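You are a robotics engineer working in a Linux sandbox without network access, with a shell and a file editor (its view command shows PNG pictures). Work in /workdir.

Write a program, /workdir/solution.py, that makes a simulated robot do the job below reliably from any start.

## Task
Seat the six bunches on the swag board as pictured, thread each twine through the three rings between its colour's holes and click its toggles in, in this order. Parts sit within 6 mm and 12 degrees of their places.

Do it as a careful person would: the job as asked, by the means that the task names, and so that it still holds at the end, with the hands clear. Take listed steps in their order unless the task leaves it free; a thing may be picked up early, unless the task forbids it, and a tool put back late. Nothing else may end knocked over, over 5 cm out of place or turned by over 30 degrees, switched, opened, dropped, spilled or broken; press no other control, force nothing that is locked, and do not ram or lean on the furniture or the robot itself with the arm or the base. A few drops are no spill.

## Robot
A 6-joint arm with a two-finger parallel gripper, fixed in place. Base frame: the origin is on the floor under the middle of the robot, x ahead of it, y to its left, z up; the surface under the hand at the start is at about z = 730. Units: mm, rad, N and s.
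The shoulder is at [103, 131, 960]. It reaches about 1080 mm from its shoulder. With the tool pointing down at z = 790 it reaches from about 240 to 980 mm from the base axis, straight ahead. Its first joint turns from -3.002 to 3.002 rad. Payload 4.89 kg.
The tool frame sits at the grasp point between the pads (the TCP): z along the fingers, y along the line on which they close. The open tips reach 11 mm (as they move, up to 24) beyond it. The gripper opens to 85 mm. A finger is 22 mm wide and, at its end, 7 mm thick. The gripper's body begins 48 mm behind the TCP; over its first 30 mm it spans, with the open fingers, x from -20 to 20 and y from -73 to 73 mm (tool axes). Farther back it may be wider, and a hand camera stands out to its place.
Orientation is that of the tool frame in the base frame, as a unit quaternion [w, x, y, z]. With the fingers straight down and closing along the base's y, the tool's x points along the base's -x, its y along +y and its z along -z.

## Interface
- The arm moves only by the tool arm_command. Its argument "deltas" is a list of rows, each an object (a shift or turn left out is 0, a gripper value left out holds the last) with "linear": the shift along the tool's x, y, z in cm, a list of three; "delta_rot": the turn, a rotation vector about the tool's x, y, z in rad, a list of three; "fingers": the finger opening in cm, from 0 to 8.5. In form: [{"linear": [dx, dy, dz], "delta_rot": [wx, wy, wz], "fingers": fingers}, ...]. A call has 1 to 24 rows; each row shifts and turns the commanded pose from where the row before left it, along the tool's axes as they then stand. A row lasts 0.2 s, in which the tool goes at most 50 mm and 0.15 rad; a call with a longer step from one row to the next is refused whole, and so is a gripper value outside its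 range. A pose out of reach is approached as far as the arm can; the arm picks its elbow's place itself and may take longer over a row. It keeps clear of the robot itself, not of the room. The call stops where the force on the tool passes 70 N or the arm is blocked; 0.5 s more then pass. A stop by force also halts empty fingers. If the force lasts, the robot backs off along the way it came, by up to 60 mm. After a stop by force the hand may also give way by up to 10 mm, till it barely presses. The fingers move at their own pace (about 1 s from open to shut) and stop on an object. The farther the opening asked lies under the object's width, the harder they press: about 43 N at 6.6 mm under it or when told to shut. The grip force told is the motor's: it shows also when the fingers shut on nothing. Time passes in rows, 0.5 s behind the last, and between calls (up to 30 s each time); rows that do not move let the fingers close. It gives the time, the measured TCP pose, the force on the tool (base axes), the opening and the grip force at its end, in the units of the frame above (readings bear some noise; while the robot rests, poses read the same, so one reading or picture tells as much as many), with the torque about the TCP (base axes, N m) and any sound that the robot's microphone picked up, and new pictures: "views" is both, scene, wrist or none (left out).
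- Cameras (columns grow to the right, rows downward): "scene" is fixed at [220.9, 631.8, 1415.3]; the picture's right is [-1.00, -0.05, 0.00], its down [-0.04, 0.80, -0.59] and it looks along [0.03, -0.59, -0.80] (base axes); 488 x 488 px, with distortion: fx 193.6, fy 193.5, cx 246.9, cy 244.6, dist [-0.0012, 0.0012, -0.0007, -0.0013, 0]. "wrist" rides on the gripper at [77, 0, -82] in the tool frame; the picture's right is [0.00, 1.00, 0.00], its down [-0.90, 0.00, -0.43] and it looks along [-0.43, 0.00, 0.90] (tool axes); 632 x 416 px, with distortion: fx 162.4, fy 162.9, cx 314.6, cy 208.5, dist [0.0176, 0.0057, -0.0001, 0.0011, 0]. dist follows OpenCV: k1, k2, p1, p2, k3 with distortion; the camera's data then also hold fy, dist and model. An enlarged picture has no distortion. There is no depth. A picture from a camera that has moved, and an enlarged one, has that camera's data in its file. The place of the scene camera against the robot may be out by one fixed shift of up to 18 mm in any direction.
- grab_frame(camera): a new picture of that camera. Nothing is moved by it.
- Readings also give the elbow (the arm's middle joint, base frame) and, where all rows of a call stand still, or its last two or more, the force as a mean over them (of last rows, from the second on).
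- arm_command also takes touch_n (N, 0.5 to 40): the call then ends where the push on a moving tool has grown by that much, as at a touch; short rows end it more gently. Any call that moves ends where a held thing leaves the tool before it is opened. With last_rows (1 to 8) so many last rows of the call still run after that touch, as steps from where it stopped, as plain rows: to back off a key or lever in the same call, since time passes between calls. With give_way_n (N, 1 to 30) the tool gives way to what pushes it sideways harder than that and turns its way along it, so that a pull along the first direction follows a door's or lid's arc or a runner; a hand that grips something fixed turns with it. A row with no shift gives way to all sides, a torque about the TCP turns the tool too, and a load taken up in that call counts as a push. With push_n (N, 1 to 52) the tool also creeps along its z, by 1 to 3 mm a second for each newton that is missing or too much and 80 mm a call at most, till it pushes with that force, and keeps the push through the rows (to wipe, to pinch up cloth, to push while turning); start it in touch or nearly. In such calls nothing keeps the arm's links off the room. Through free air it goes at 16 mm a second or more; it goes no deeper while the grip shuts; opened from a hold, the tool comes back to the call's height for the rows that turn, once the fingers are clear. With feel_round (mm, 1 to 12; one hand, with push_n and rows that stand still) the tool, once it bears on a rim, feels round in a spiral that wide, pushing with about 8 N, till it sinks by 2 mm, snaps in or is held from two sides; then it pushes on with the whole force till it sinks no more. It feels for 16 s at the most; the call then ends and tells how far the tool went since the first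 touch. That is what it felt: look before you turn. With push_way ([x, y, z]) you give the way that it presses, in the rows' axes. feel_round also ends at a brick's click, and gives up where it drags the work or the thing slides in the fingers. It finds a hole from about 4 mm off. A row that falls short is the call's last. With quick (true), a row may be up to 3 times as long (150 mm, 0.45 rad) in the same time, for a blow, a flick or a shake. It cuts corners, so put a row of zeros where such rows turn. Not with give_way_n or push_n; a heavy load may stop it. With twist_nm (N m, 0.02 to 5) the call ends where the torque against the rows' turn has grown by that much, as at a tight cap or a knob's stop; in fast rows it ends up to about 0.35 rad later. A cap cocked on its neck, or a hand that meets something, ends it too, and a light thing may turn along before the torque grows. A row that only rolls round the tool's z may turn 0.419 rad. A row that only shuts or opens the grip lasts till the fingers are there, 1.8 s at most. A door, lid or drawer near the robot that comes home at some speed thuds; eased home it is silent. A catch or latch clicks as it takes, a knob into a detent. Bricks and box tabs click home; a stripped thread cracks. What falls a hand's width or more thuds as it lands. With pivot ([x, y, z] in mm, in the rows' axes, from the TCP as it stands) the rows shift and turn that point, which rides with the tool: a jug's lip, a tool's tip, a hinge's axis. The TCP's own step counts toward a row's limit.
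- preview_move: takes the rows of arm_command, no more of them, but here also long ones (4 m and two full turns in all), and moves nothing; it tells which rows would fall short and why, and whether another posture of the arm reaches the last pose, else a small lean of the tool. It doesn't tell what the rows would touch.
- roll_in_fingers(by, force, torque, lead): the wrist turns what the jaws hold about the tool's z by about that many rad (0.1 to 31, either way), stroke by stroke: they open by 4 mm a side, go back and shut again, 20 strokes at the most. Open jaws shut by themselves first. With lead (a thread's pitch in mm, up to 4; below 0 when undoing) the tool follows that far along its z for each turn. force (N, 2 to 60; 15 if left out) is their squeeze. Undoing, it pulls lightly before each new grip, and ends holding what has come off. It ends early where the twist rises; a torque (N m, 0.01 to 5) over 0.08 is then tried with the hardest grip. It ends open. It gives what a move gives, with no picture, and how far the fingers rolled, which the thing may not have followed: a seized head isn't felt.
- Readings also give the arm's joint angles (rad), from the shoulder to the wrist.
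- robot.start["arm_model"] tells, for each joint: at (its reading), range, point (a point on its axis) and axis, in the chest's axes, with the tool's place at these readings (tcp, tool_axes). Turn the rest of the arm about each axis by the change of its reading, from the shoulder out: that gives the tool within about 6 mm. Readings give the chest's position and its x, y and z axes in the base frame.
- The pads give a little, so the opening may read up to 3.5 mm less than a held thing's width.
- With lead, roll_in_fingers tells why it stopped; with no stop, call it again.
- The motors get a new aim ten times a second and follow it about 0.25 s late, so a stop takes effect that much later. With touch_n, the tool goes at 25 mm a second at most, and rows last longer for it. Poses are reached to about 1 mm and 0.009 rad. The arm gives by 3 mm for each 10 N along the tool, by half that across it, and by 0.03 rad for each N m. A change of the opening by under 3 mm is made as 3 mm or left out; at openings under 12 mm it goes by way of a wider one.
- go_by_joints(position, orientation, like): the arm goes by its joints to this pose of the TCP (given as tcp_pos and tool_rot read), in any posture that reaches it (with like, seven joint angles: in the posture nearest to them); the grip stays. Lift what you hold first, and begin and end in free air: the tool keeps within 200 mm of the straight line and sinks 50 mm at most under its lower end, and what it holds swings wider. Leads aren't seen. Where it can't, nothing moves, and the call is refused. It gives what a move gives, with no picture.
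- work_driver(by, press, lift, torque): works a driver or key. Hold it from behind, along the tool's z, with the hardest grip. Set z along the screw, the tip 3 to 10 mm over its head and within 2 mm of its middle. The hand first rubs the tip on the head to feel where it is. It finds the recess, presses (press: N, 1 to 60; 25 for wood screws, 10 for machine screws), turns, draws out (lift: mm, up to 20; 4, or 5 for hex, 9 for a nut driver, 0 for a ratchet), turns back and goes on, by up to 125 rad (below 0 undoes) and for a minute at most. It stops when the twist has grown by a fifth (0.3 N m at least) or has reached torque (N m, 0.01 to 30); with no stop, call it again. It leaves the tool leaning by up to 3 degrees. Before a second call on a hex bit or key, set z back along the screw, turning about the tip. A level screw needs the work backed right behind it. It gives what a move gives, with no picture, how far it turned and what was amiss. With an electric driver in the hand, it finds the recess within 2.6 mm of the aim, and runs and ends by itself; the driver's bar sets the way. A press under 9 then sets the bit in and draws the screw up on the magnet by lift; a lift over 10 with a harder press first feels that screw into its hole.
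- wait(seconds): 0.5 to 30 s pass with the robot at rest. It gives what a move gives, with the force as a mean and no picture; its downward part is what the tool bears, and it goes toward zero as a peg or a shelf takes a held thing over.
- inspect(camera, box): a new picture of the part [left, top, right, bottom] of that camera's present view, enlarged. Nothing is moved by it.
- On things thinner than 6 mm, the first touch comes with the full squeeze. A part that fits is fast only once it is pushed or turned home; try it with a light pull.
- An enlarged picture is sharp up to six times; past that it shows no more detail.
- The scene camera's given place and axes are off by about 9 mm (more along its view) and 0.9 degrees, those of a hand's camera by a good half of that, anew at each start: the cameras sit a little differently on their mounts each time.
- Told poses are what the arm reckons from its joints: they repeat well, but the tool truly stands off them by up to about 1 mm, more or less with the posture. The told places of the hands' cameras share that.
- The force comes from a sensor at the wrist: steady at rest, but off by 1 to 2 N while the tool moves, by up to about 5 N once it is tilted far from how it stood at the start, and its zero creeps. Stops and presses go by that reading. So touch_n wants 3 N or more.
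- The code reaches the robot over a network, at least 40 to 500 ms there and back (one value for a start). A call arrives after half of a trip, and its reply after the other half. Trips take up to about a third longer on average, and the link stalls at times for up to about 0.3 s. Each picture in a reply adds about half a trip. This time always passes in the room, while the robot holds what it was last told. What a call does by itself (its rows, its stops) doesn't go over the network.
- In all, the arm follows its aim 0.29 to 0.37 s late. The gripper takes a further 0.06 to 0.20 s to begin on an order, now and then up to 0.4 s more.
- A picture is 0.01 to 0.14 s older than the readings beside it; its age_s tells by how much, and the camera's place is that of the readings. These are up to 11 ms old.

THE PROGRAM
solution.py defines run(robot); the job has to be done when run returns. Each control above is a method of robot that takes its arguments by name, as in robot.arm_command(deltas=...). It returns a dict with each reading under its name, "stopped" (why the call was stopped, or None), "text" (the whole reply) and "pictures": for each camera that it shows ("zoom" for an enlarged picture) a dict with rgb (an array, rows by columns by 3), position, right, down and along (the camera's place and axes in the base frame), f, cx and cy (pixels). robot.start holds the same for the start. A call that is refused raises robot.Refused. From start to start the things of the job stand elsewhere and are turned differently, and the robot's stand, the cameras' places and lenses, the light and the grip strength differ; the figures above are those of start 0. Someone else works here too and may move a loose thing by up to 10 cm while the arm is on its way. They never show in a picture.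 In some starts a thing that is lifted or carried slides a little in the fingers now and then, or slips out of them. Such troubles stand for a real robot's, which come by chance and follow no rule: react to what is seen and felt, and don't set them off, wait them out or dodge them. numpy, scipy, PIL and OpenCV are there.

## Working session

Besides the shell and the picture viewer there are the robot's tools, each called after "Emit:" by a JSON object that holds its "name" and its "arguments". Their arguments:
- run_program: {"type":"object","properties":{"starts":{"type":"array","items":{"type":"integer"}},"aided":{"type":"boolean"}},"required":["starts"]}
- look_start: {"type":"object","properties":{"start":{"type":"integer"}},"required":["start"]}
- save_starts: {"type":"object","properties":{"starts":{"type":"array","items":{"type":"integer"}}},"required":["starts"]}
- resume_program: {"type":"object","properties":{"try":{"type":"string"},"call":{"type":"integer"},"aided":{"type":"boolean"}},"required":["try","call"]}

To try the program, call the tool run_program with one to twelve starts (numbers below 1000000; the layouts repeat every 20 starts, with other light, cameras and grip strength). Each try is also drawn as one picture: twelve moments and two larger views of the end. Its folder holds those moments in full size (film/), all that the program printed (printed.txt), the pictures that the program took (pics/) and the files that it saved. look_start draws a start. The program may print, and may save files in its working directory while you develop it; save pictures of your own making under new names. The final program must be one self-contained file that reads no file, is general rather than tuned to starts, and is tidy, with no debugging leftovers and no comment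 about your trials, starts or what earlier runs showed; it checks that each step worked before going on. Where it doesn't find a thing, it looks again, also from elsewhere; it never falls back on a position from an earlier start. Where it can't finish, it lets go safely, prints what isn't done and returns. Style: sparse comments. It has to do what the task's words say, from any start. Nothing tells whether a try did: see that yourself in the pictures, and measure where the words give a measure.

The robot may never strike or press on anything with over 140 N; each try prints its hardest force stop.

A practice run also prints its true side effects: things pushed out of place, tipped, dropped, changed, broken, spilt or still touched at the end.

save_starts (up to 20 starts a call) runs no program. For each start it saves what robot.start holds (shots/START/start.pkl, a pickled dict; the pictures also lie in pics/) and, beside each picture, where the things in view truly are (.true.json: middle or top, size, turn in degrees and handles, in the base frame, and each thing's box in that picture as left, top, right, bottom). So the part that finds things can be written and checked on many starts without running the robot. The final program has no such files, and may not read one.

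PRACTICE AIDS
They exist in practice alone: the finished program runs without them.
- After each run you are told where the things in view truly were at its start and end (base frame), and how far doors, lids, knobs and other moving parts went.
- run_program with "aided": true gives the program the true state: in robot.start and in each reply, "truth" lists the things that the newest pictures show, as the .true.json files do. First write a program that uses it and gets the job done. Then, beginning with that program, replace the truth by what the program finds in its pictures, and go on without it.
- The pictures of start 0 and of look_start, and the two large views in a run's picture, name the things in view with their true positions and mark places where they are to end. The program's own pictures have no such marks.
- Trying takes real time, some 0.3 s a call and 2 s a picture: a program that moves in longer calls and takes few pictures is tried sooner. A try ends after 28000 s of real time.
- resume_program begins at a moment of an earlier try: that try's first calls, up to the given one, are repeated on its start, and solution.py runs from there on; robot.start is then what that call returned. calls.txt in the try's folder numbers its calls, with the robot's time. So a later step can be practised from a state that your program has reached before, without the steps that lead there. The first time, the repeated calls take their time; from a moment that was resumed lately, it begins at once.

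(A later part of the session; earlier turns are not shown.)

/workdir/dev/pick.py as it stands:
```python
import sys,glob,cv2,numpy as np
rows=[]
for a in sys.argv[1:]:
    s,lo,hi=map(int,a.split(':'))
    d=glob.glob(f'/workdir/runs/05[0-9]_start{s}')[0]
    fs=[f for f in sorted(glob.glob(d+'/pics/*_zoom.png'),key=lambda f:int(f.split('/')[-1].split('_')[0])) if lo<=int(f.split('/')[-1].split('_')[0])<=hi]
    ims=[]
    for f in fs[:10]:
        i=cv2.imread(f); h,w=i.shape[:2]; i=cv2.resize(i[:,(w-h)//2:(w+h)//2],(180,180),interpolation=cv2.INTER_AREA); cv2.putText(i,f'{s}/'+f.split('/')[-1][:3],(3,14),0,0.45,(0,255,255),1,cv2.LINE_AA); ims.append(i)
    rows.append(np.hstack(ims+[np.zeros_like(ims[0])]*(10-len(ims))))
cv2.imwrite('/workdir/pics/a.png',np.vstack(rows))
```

View /workdir/pics/a1.png

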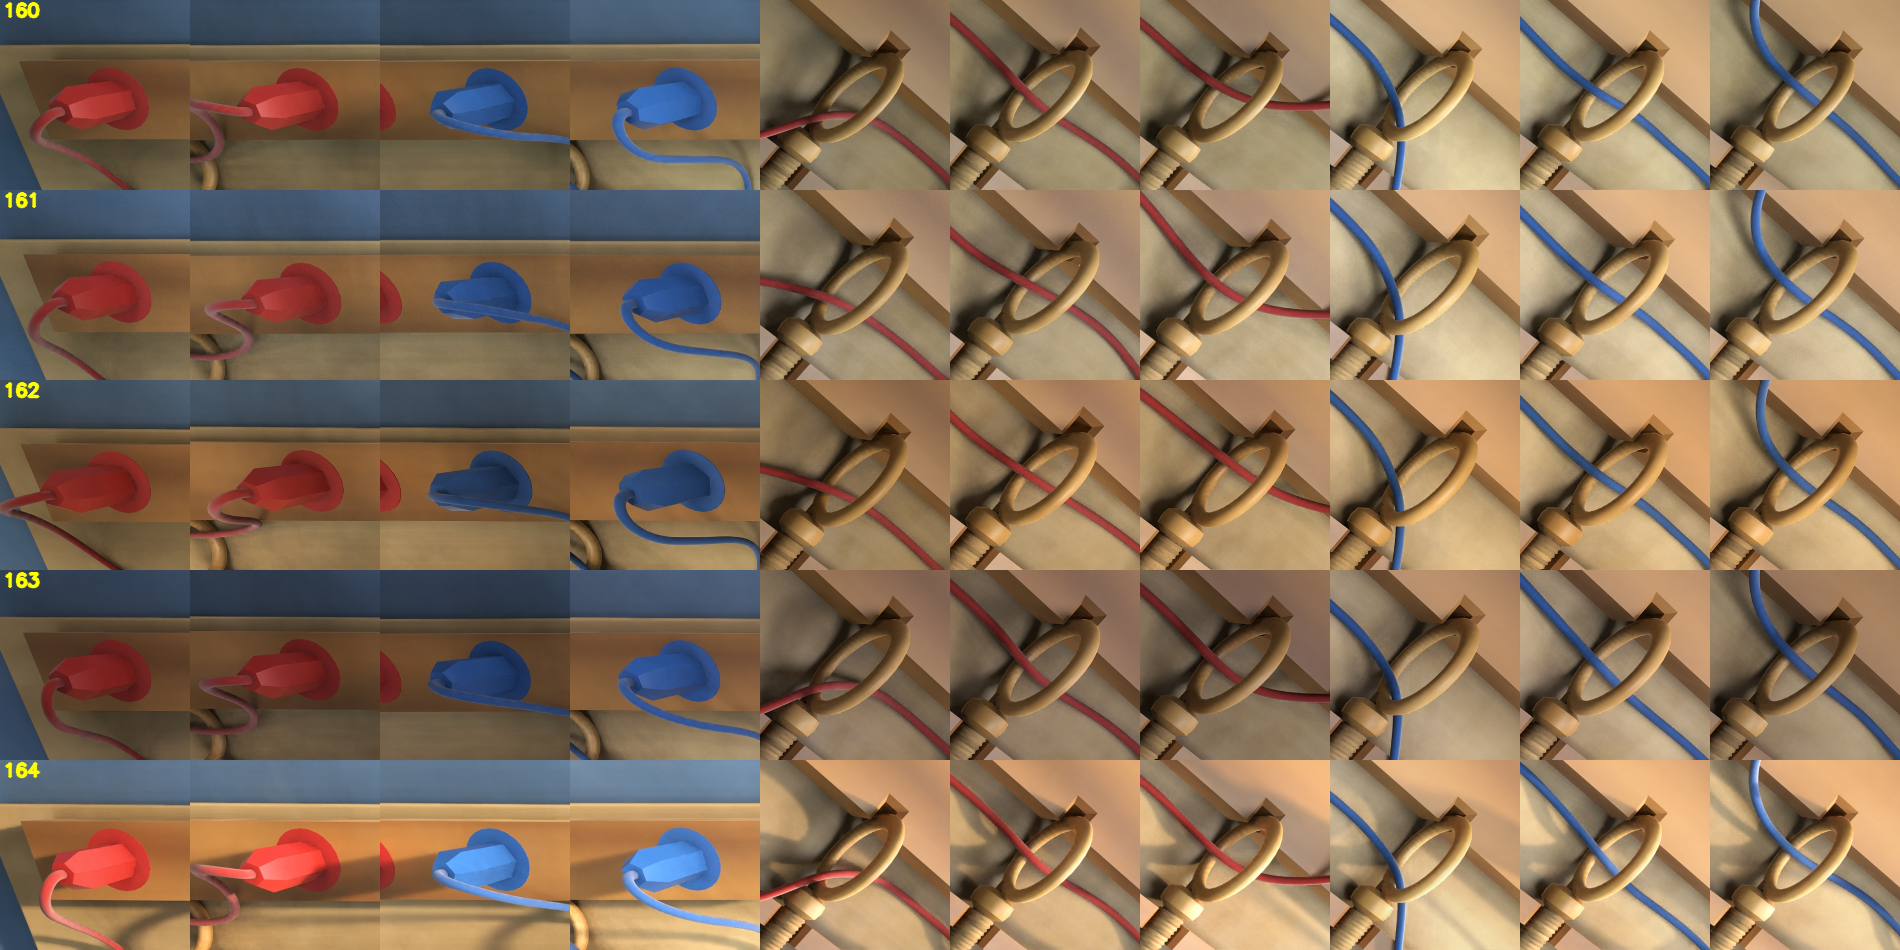

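View /workdir/pics/a2.png

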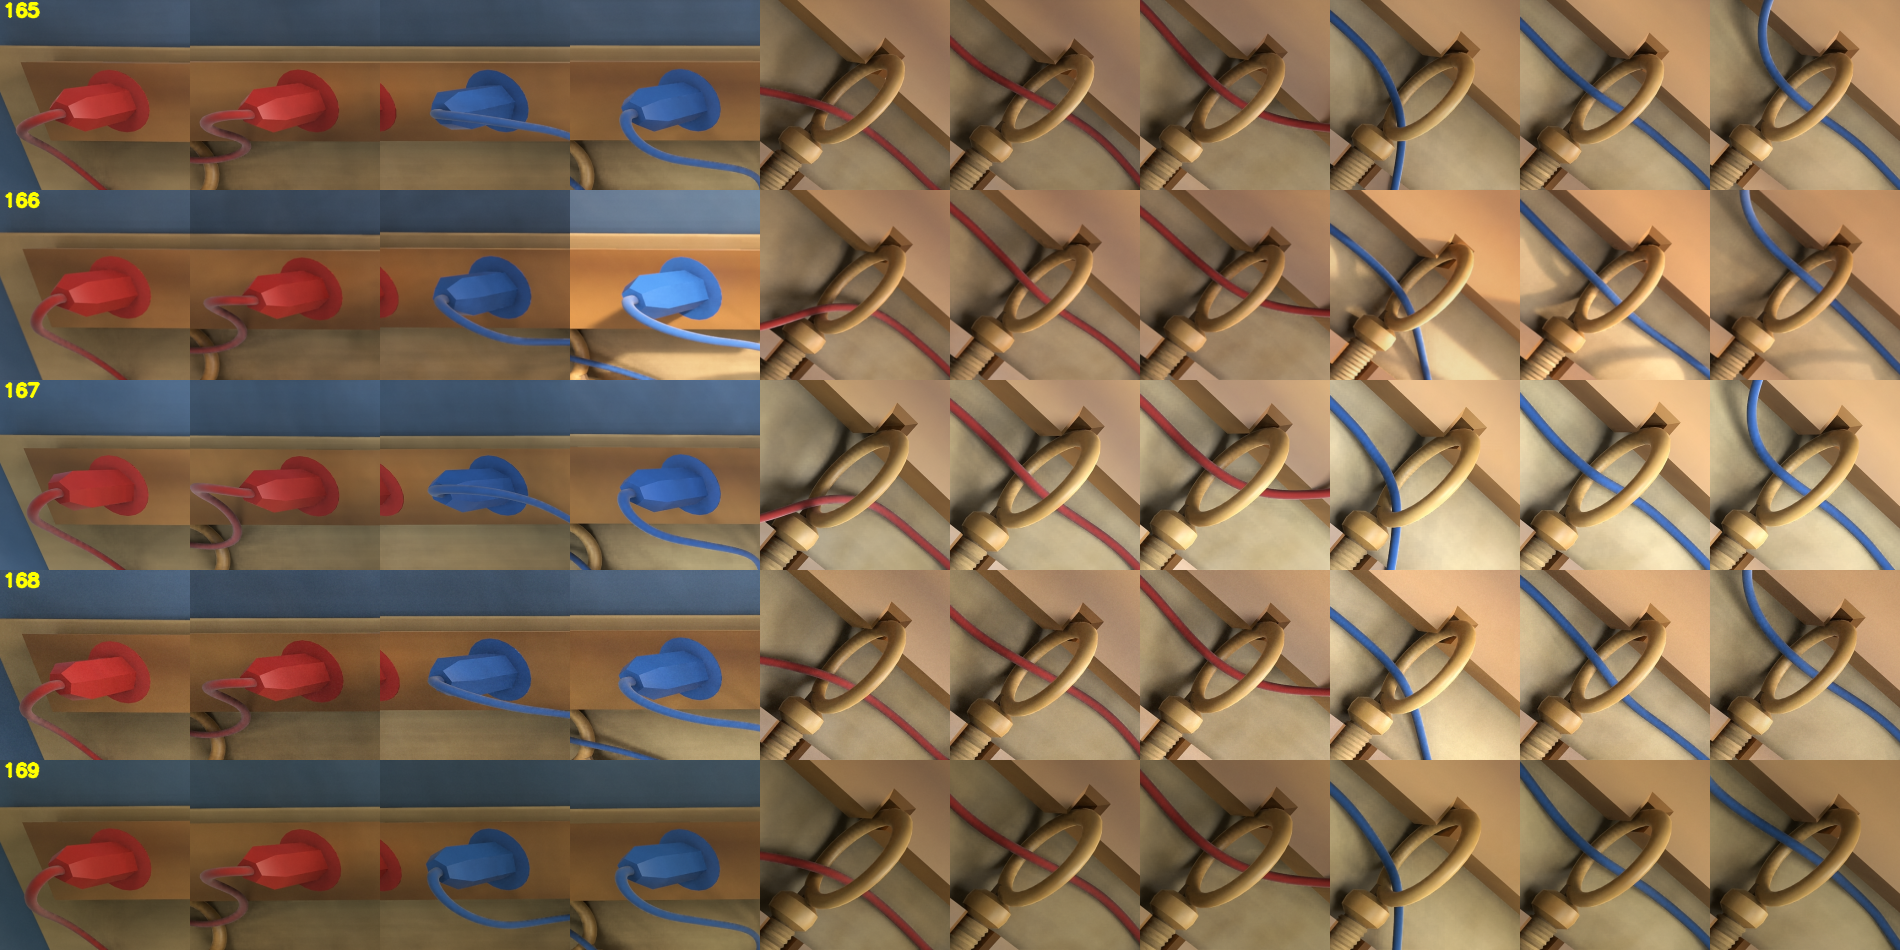

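```bash
cd /workdir && sed -i "s#runs/05\[0-9\]_start#runs/07[78]_start#" dev/pick.py && python3 dev/pick.py 152:455:480 152:585:625 158:92:118 158:240:275 159:125:165 161:350:385 162:495:520 162:585:612 && cp pics/a.png pics/a1.png && python3 dev/pick.py 164:48:85 164:178:210 165:565:595 167:400:430 169:85:115 169:462:500 169:622:672 169:672:735 && cp pics/a.png pics/a2.png
```

```text
(no output)
```

View /workdir/pics/a1.png

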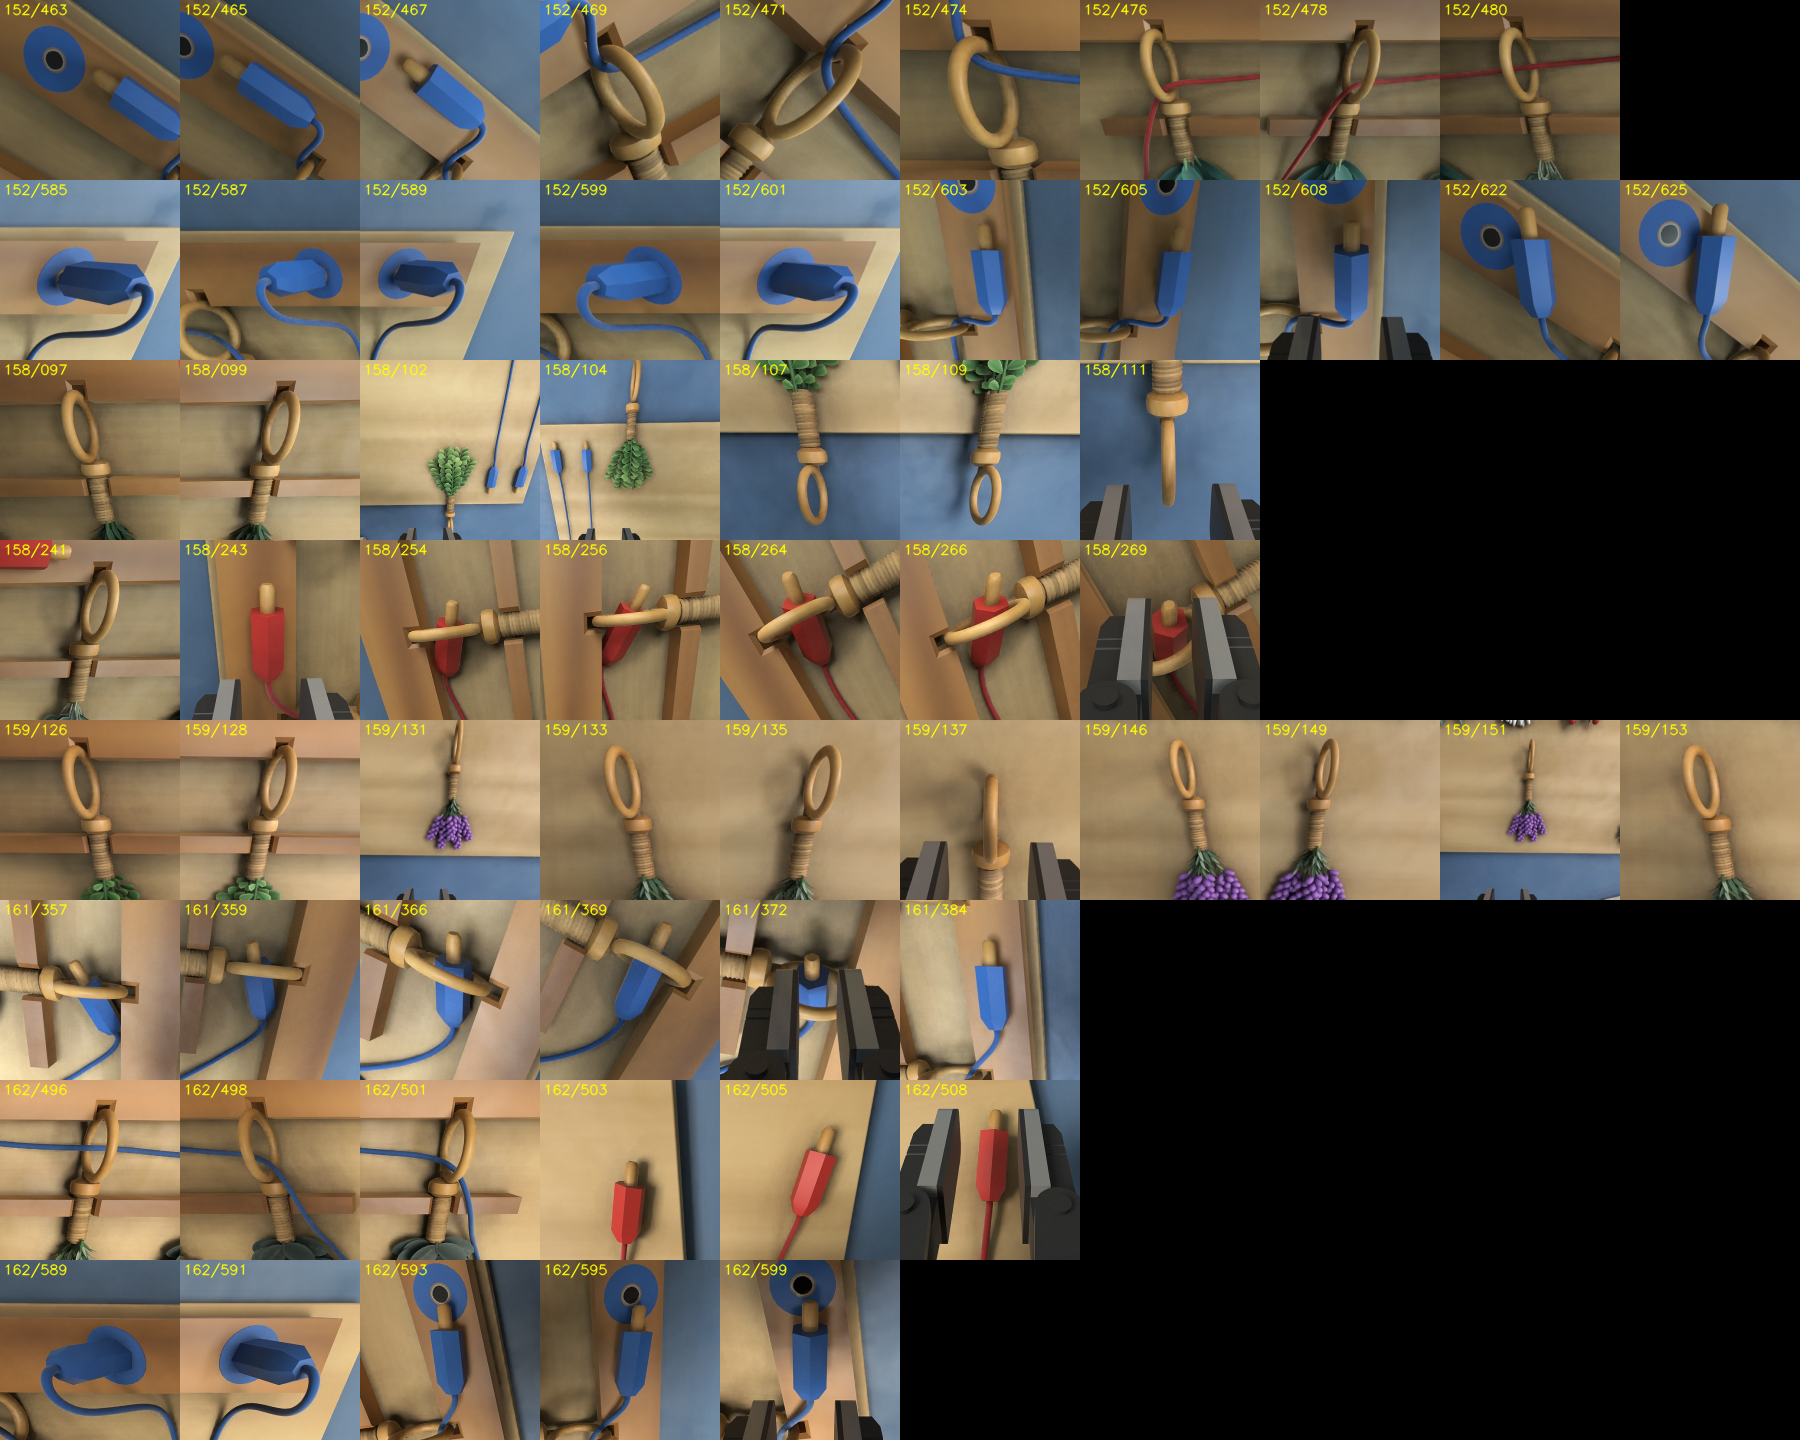

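View /workdir/pics/a2.png

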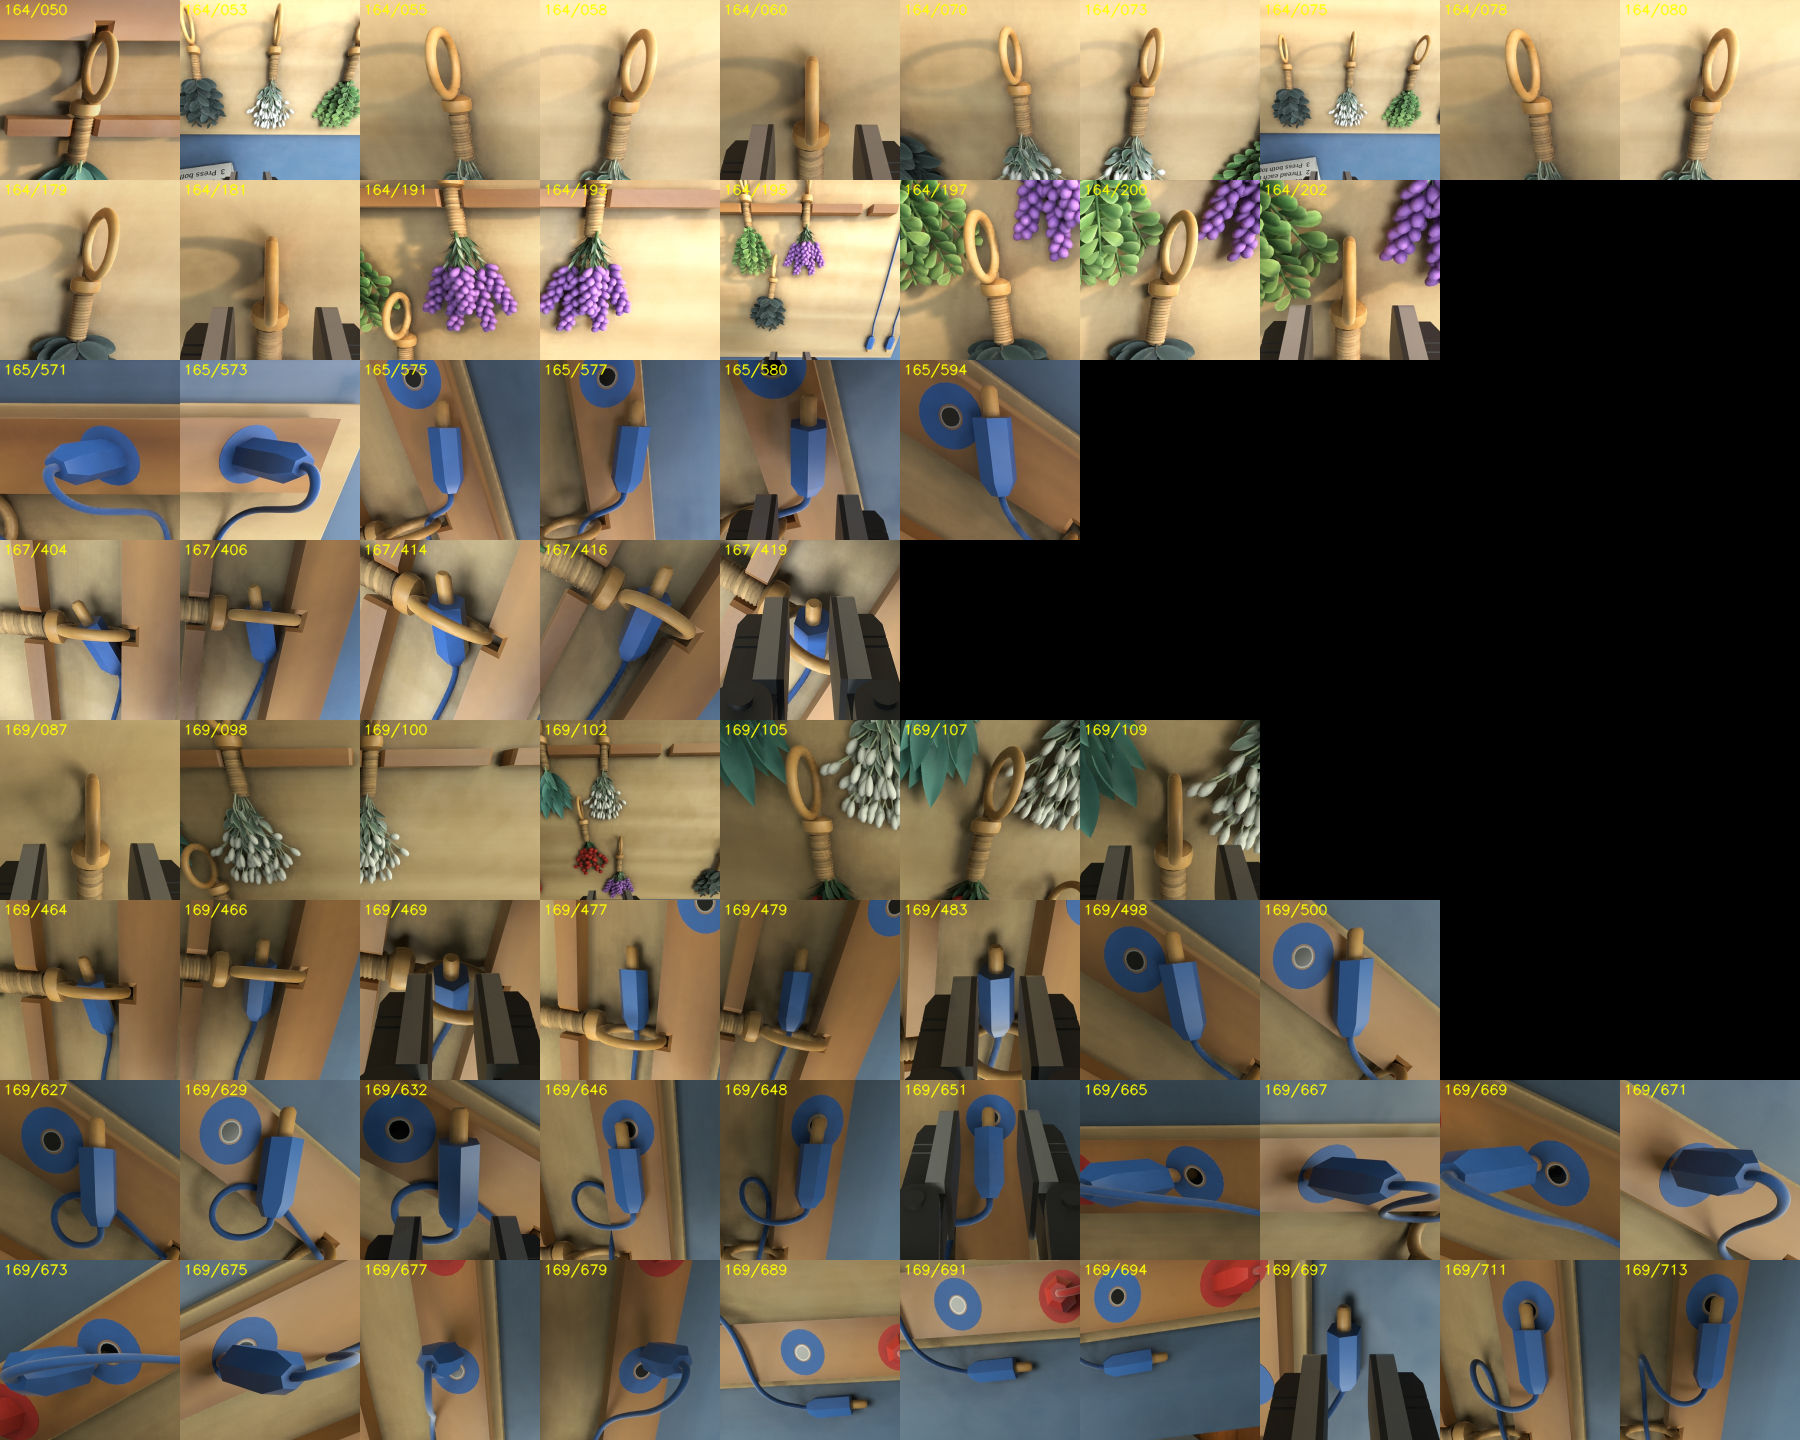

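```bash
cd /workdir && md5sum solution.py runs/077_start150/solution.py runs/078_start169/solution.py && python3 -m py_compile solution.py && (grep -n -E "truth|open\(|pickle|imwrite|imread" solution.py || echo "no file or truth use")
```

```text
368eb3a98a5925a930994892fd292b5a  solution.py
368eb3a98a5925a930994892fd292b5a  runs/077_start150/solution.py
368eb3a98a5925a930994892fd292b5a  runs/078_start169/solution.py
no file or truth use
```

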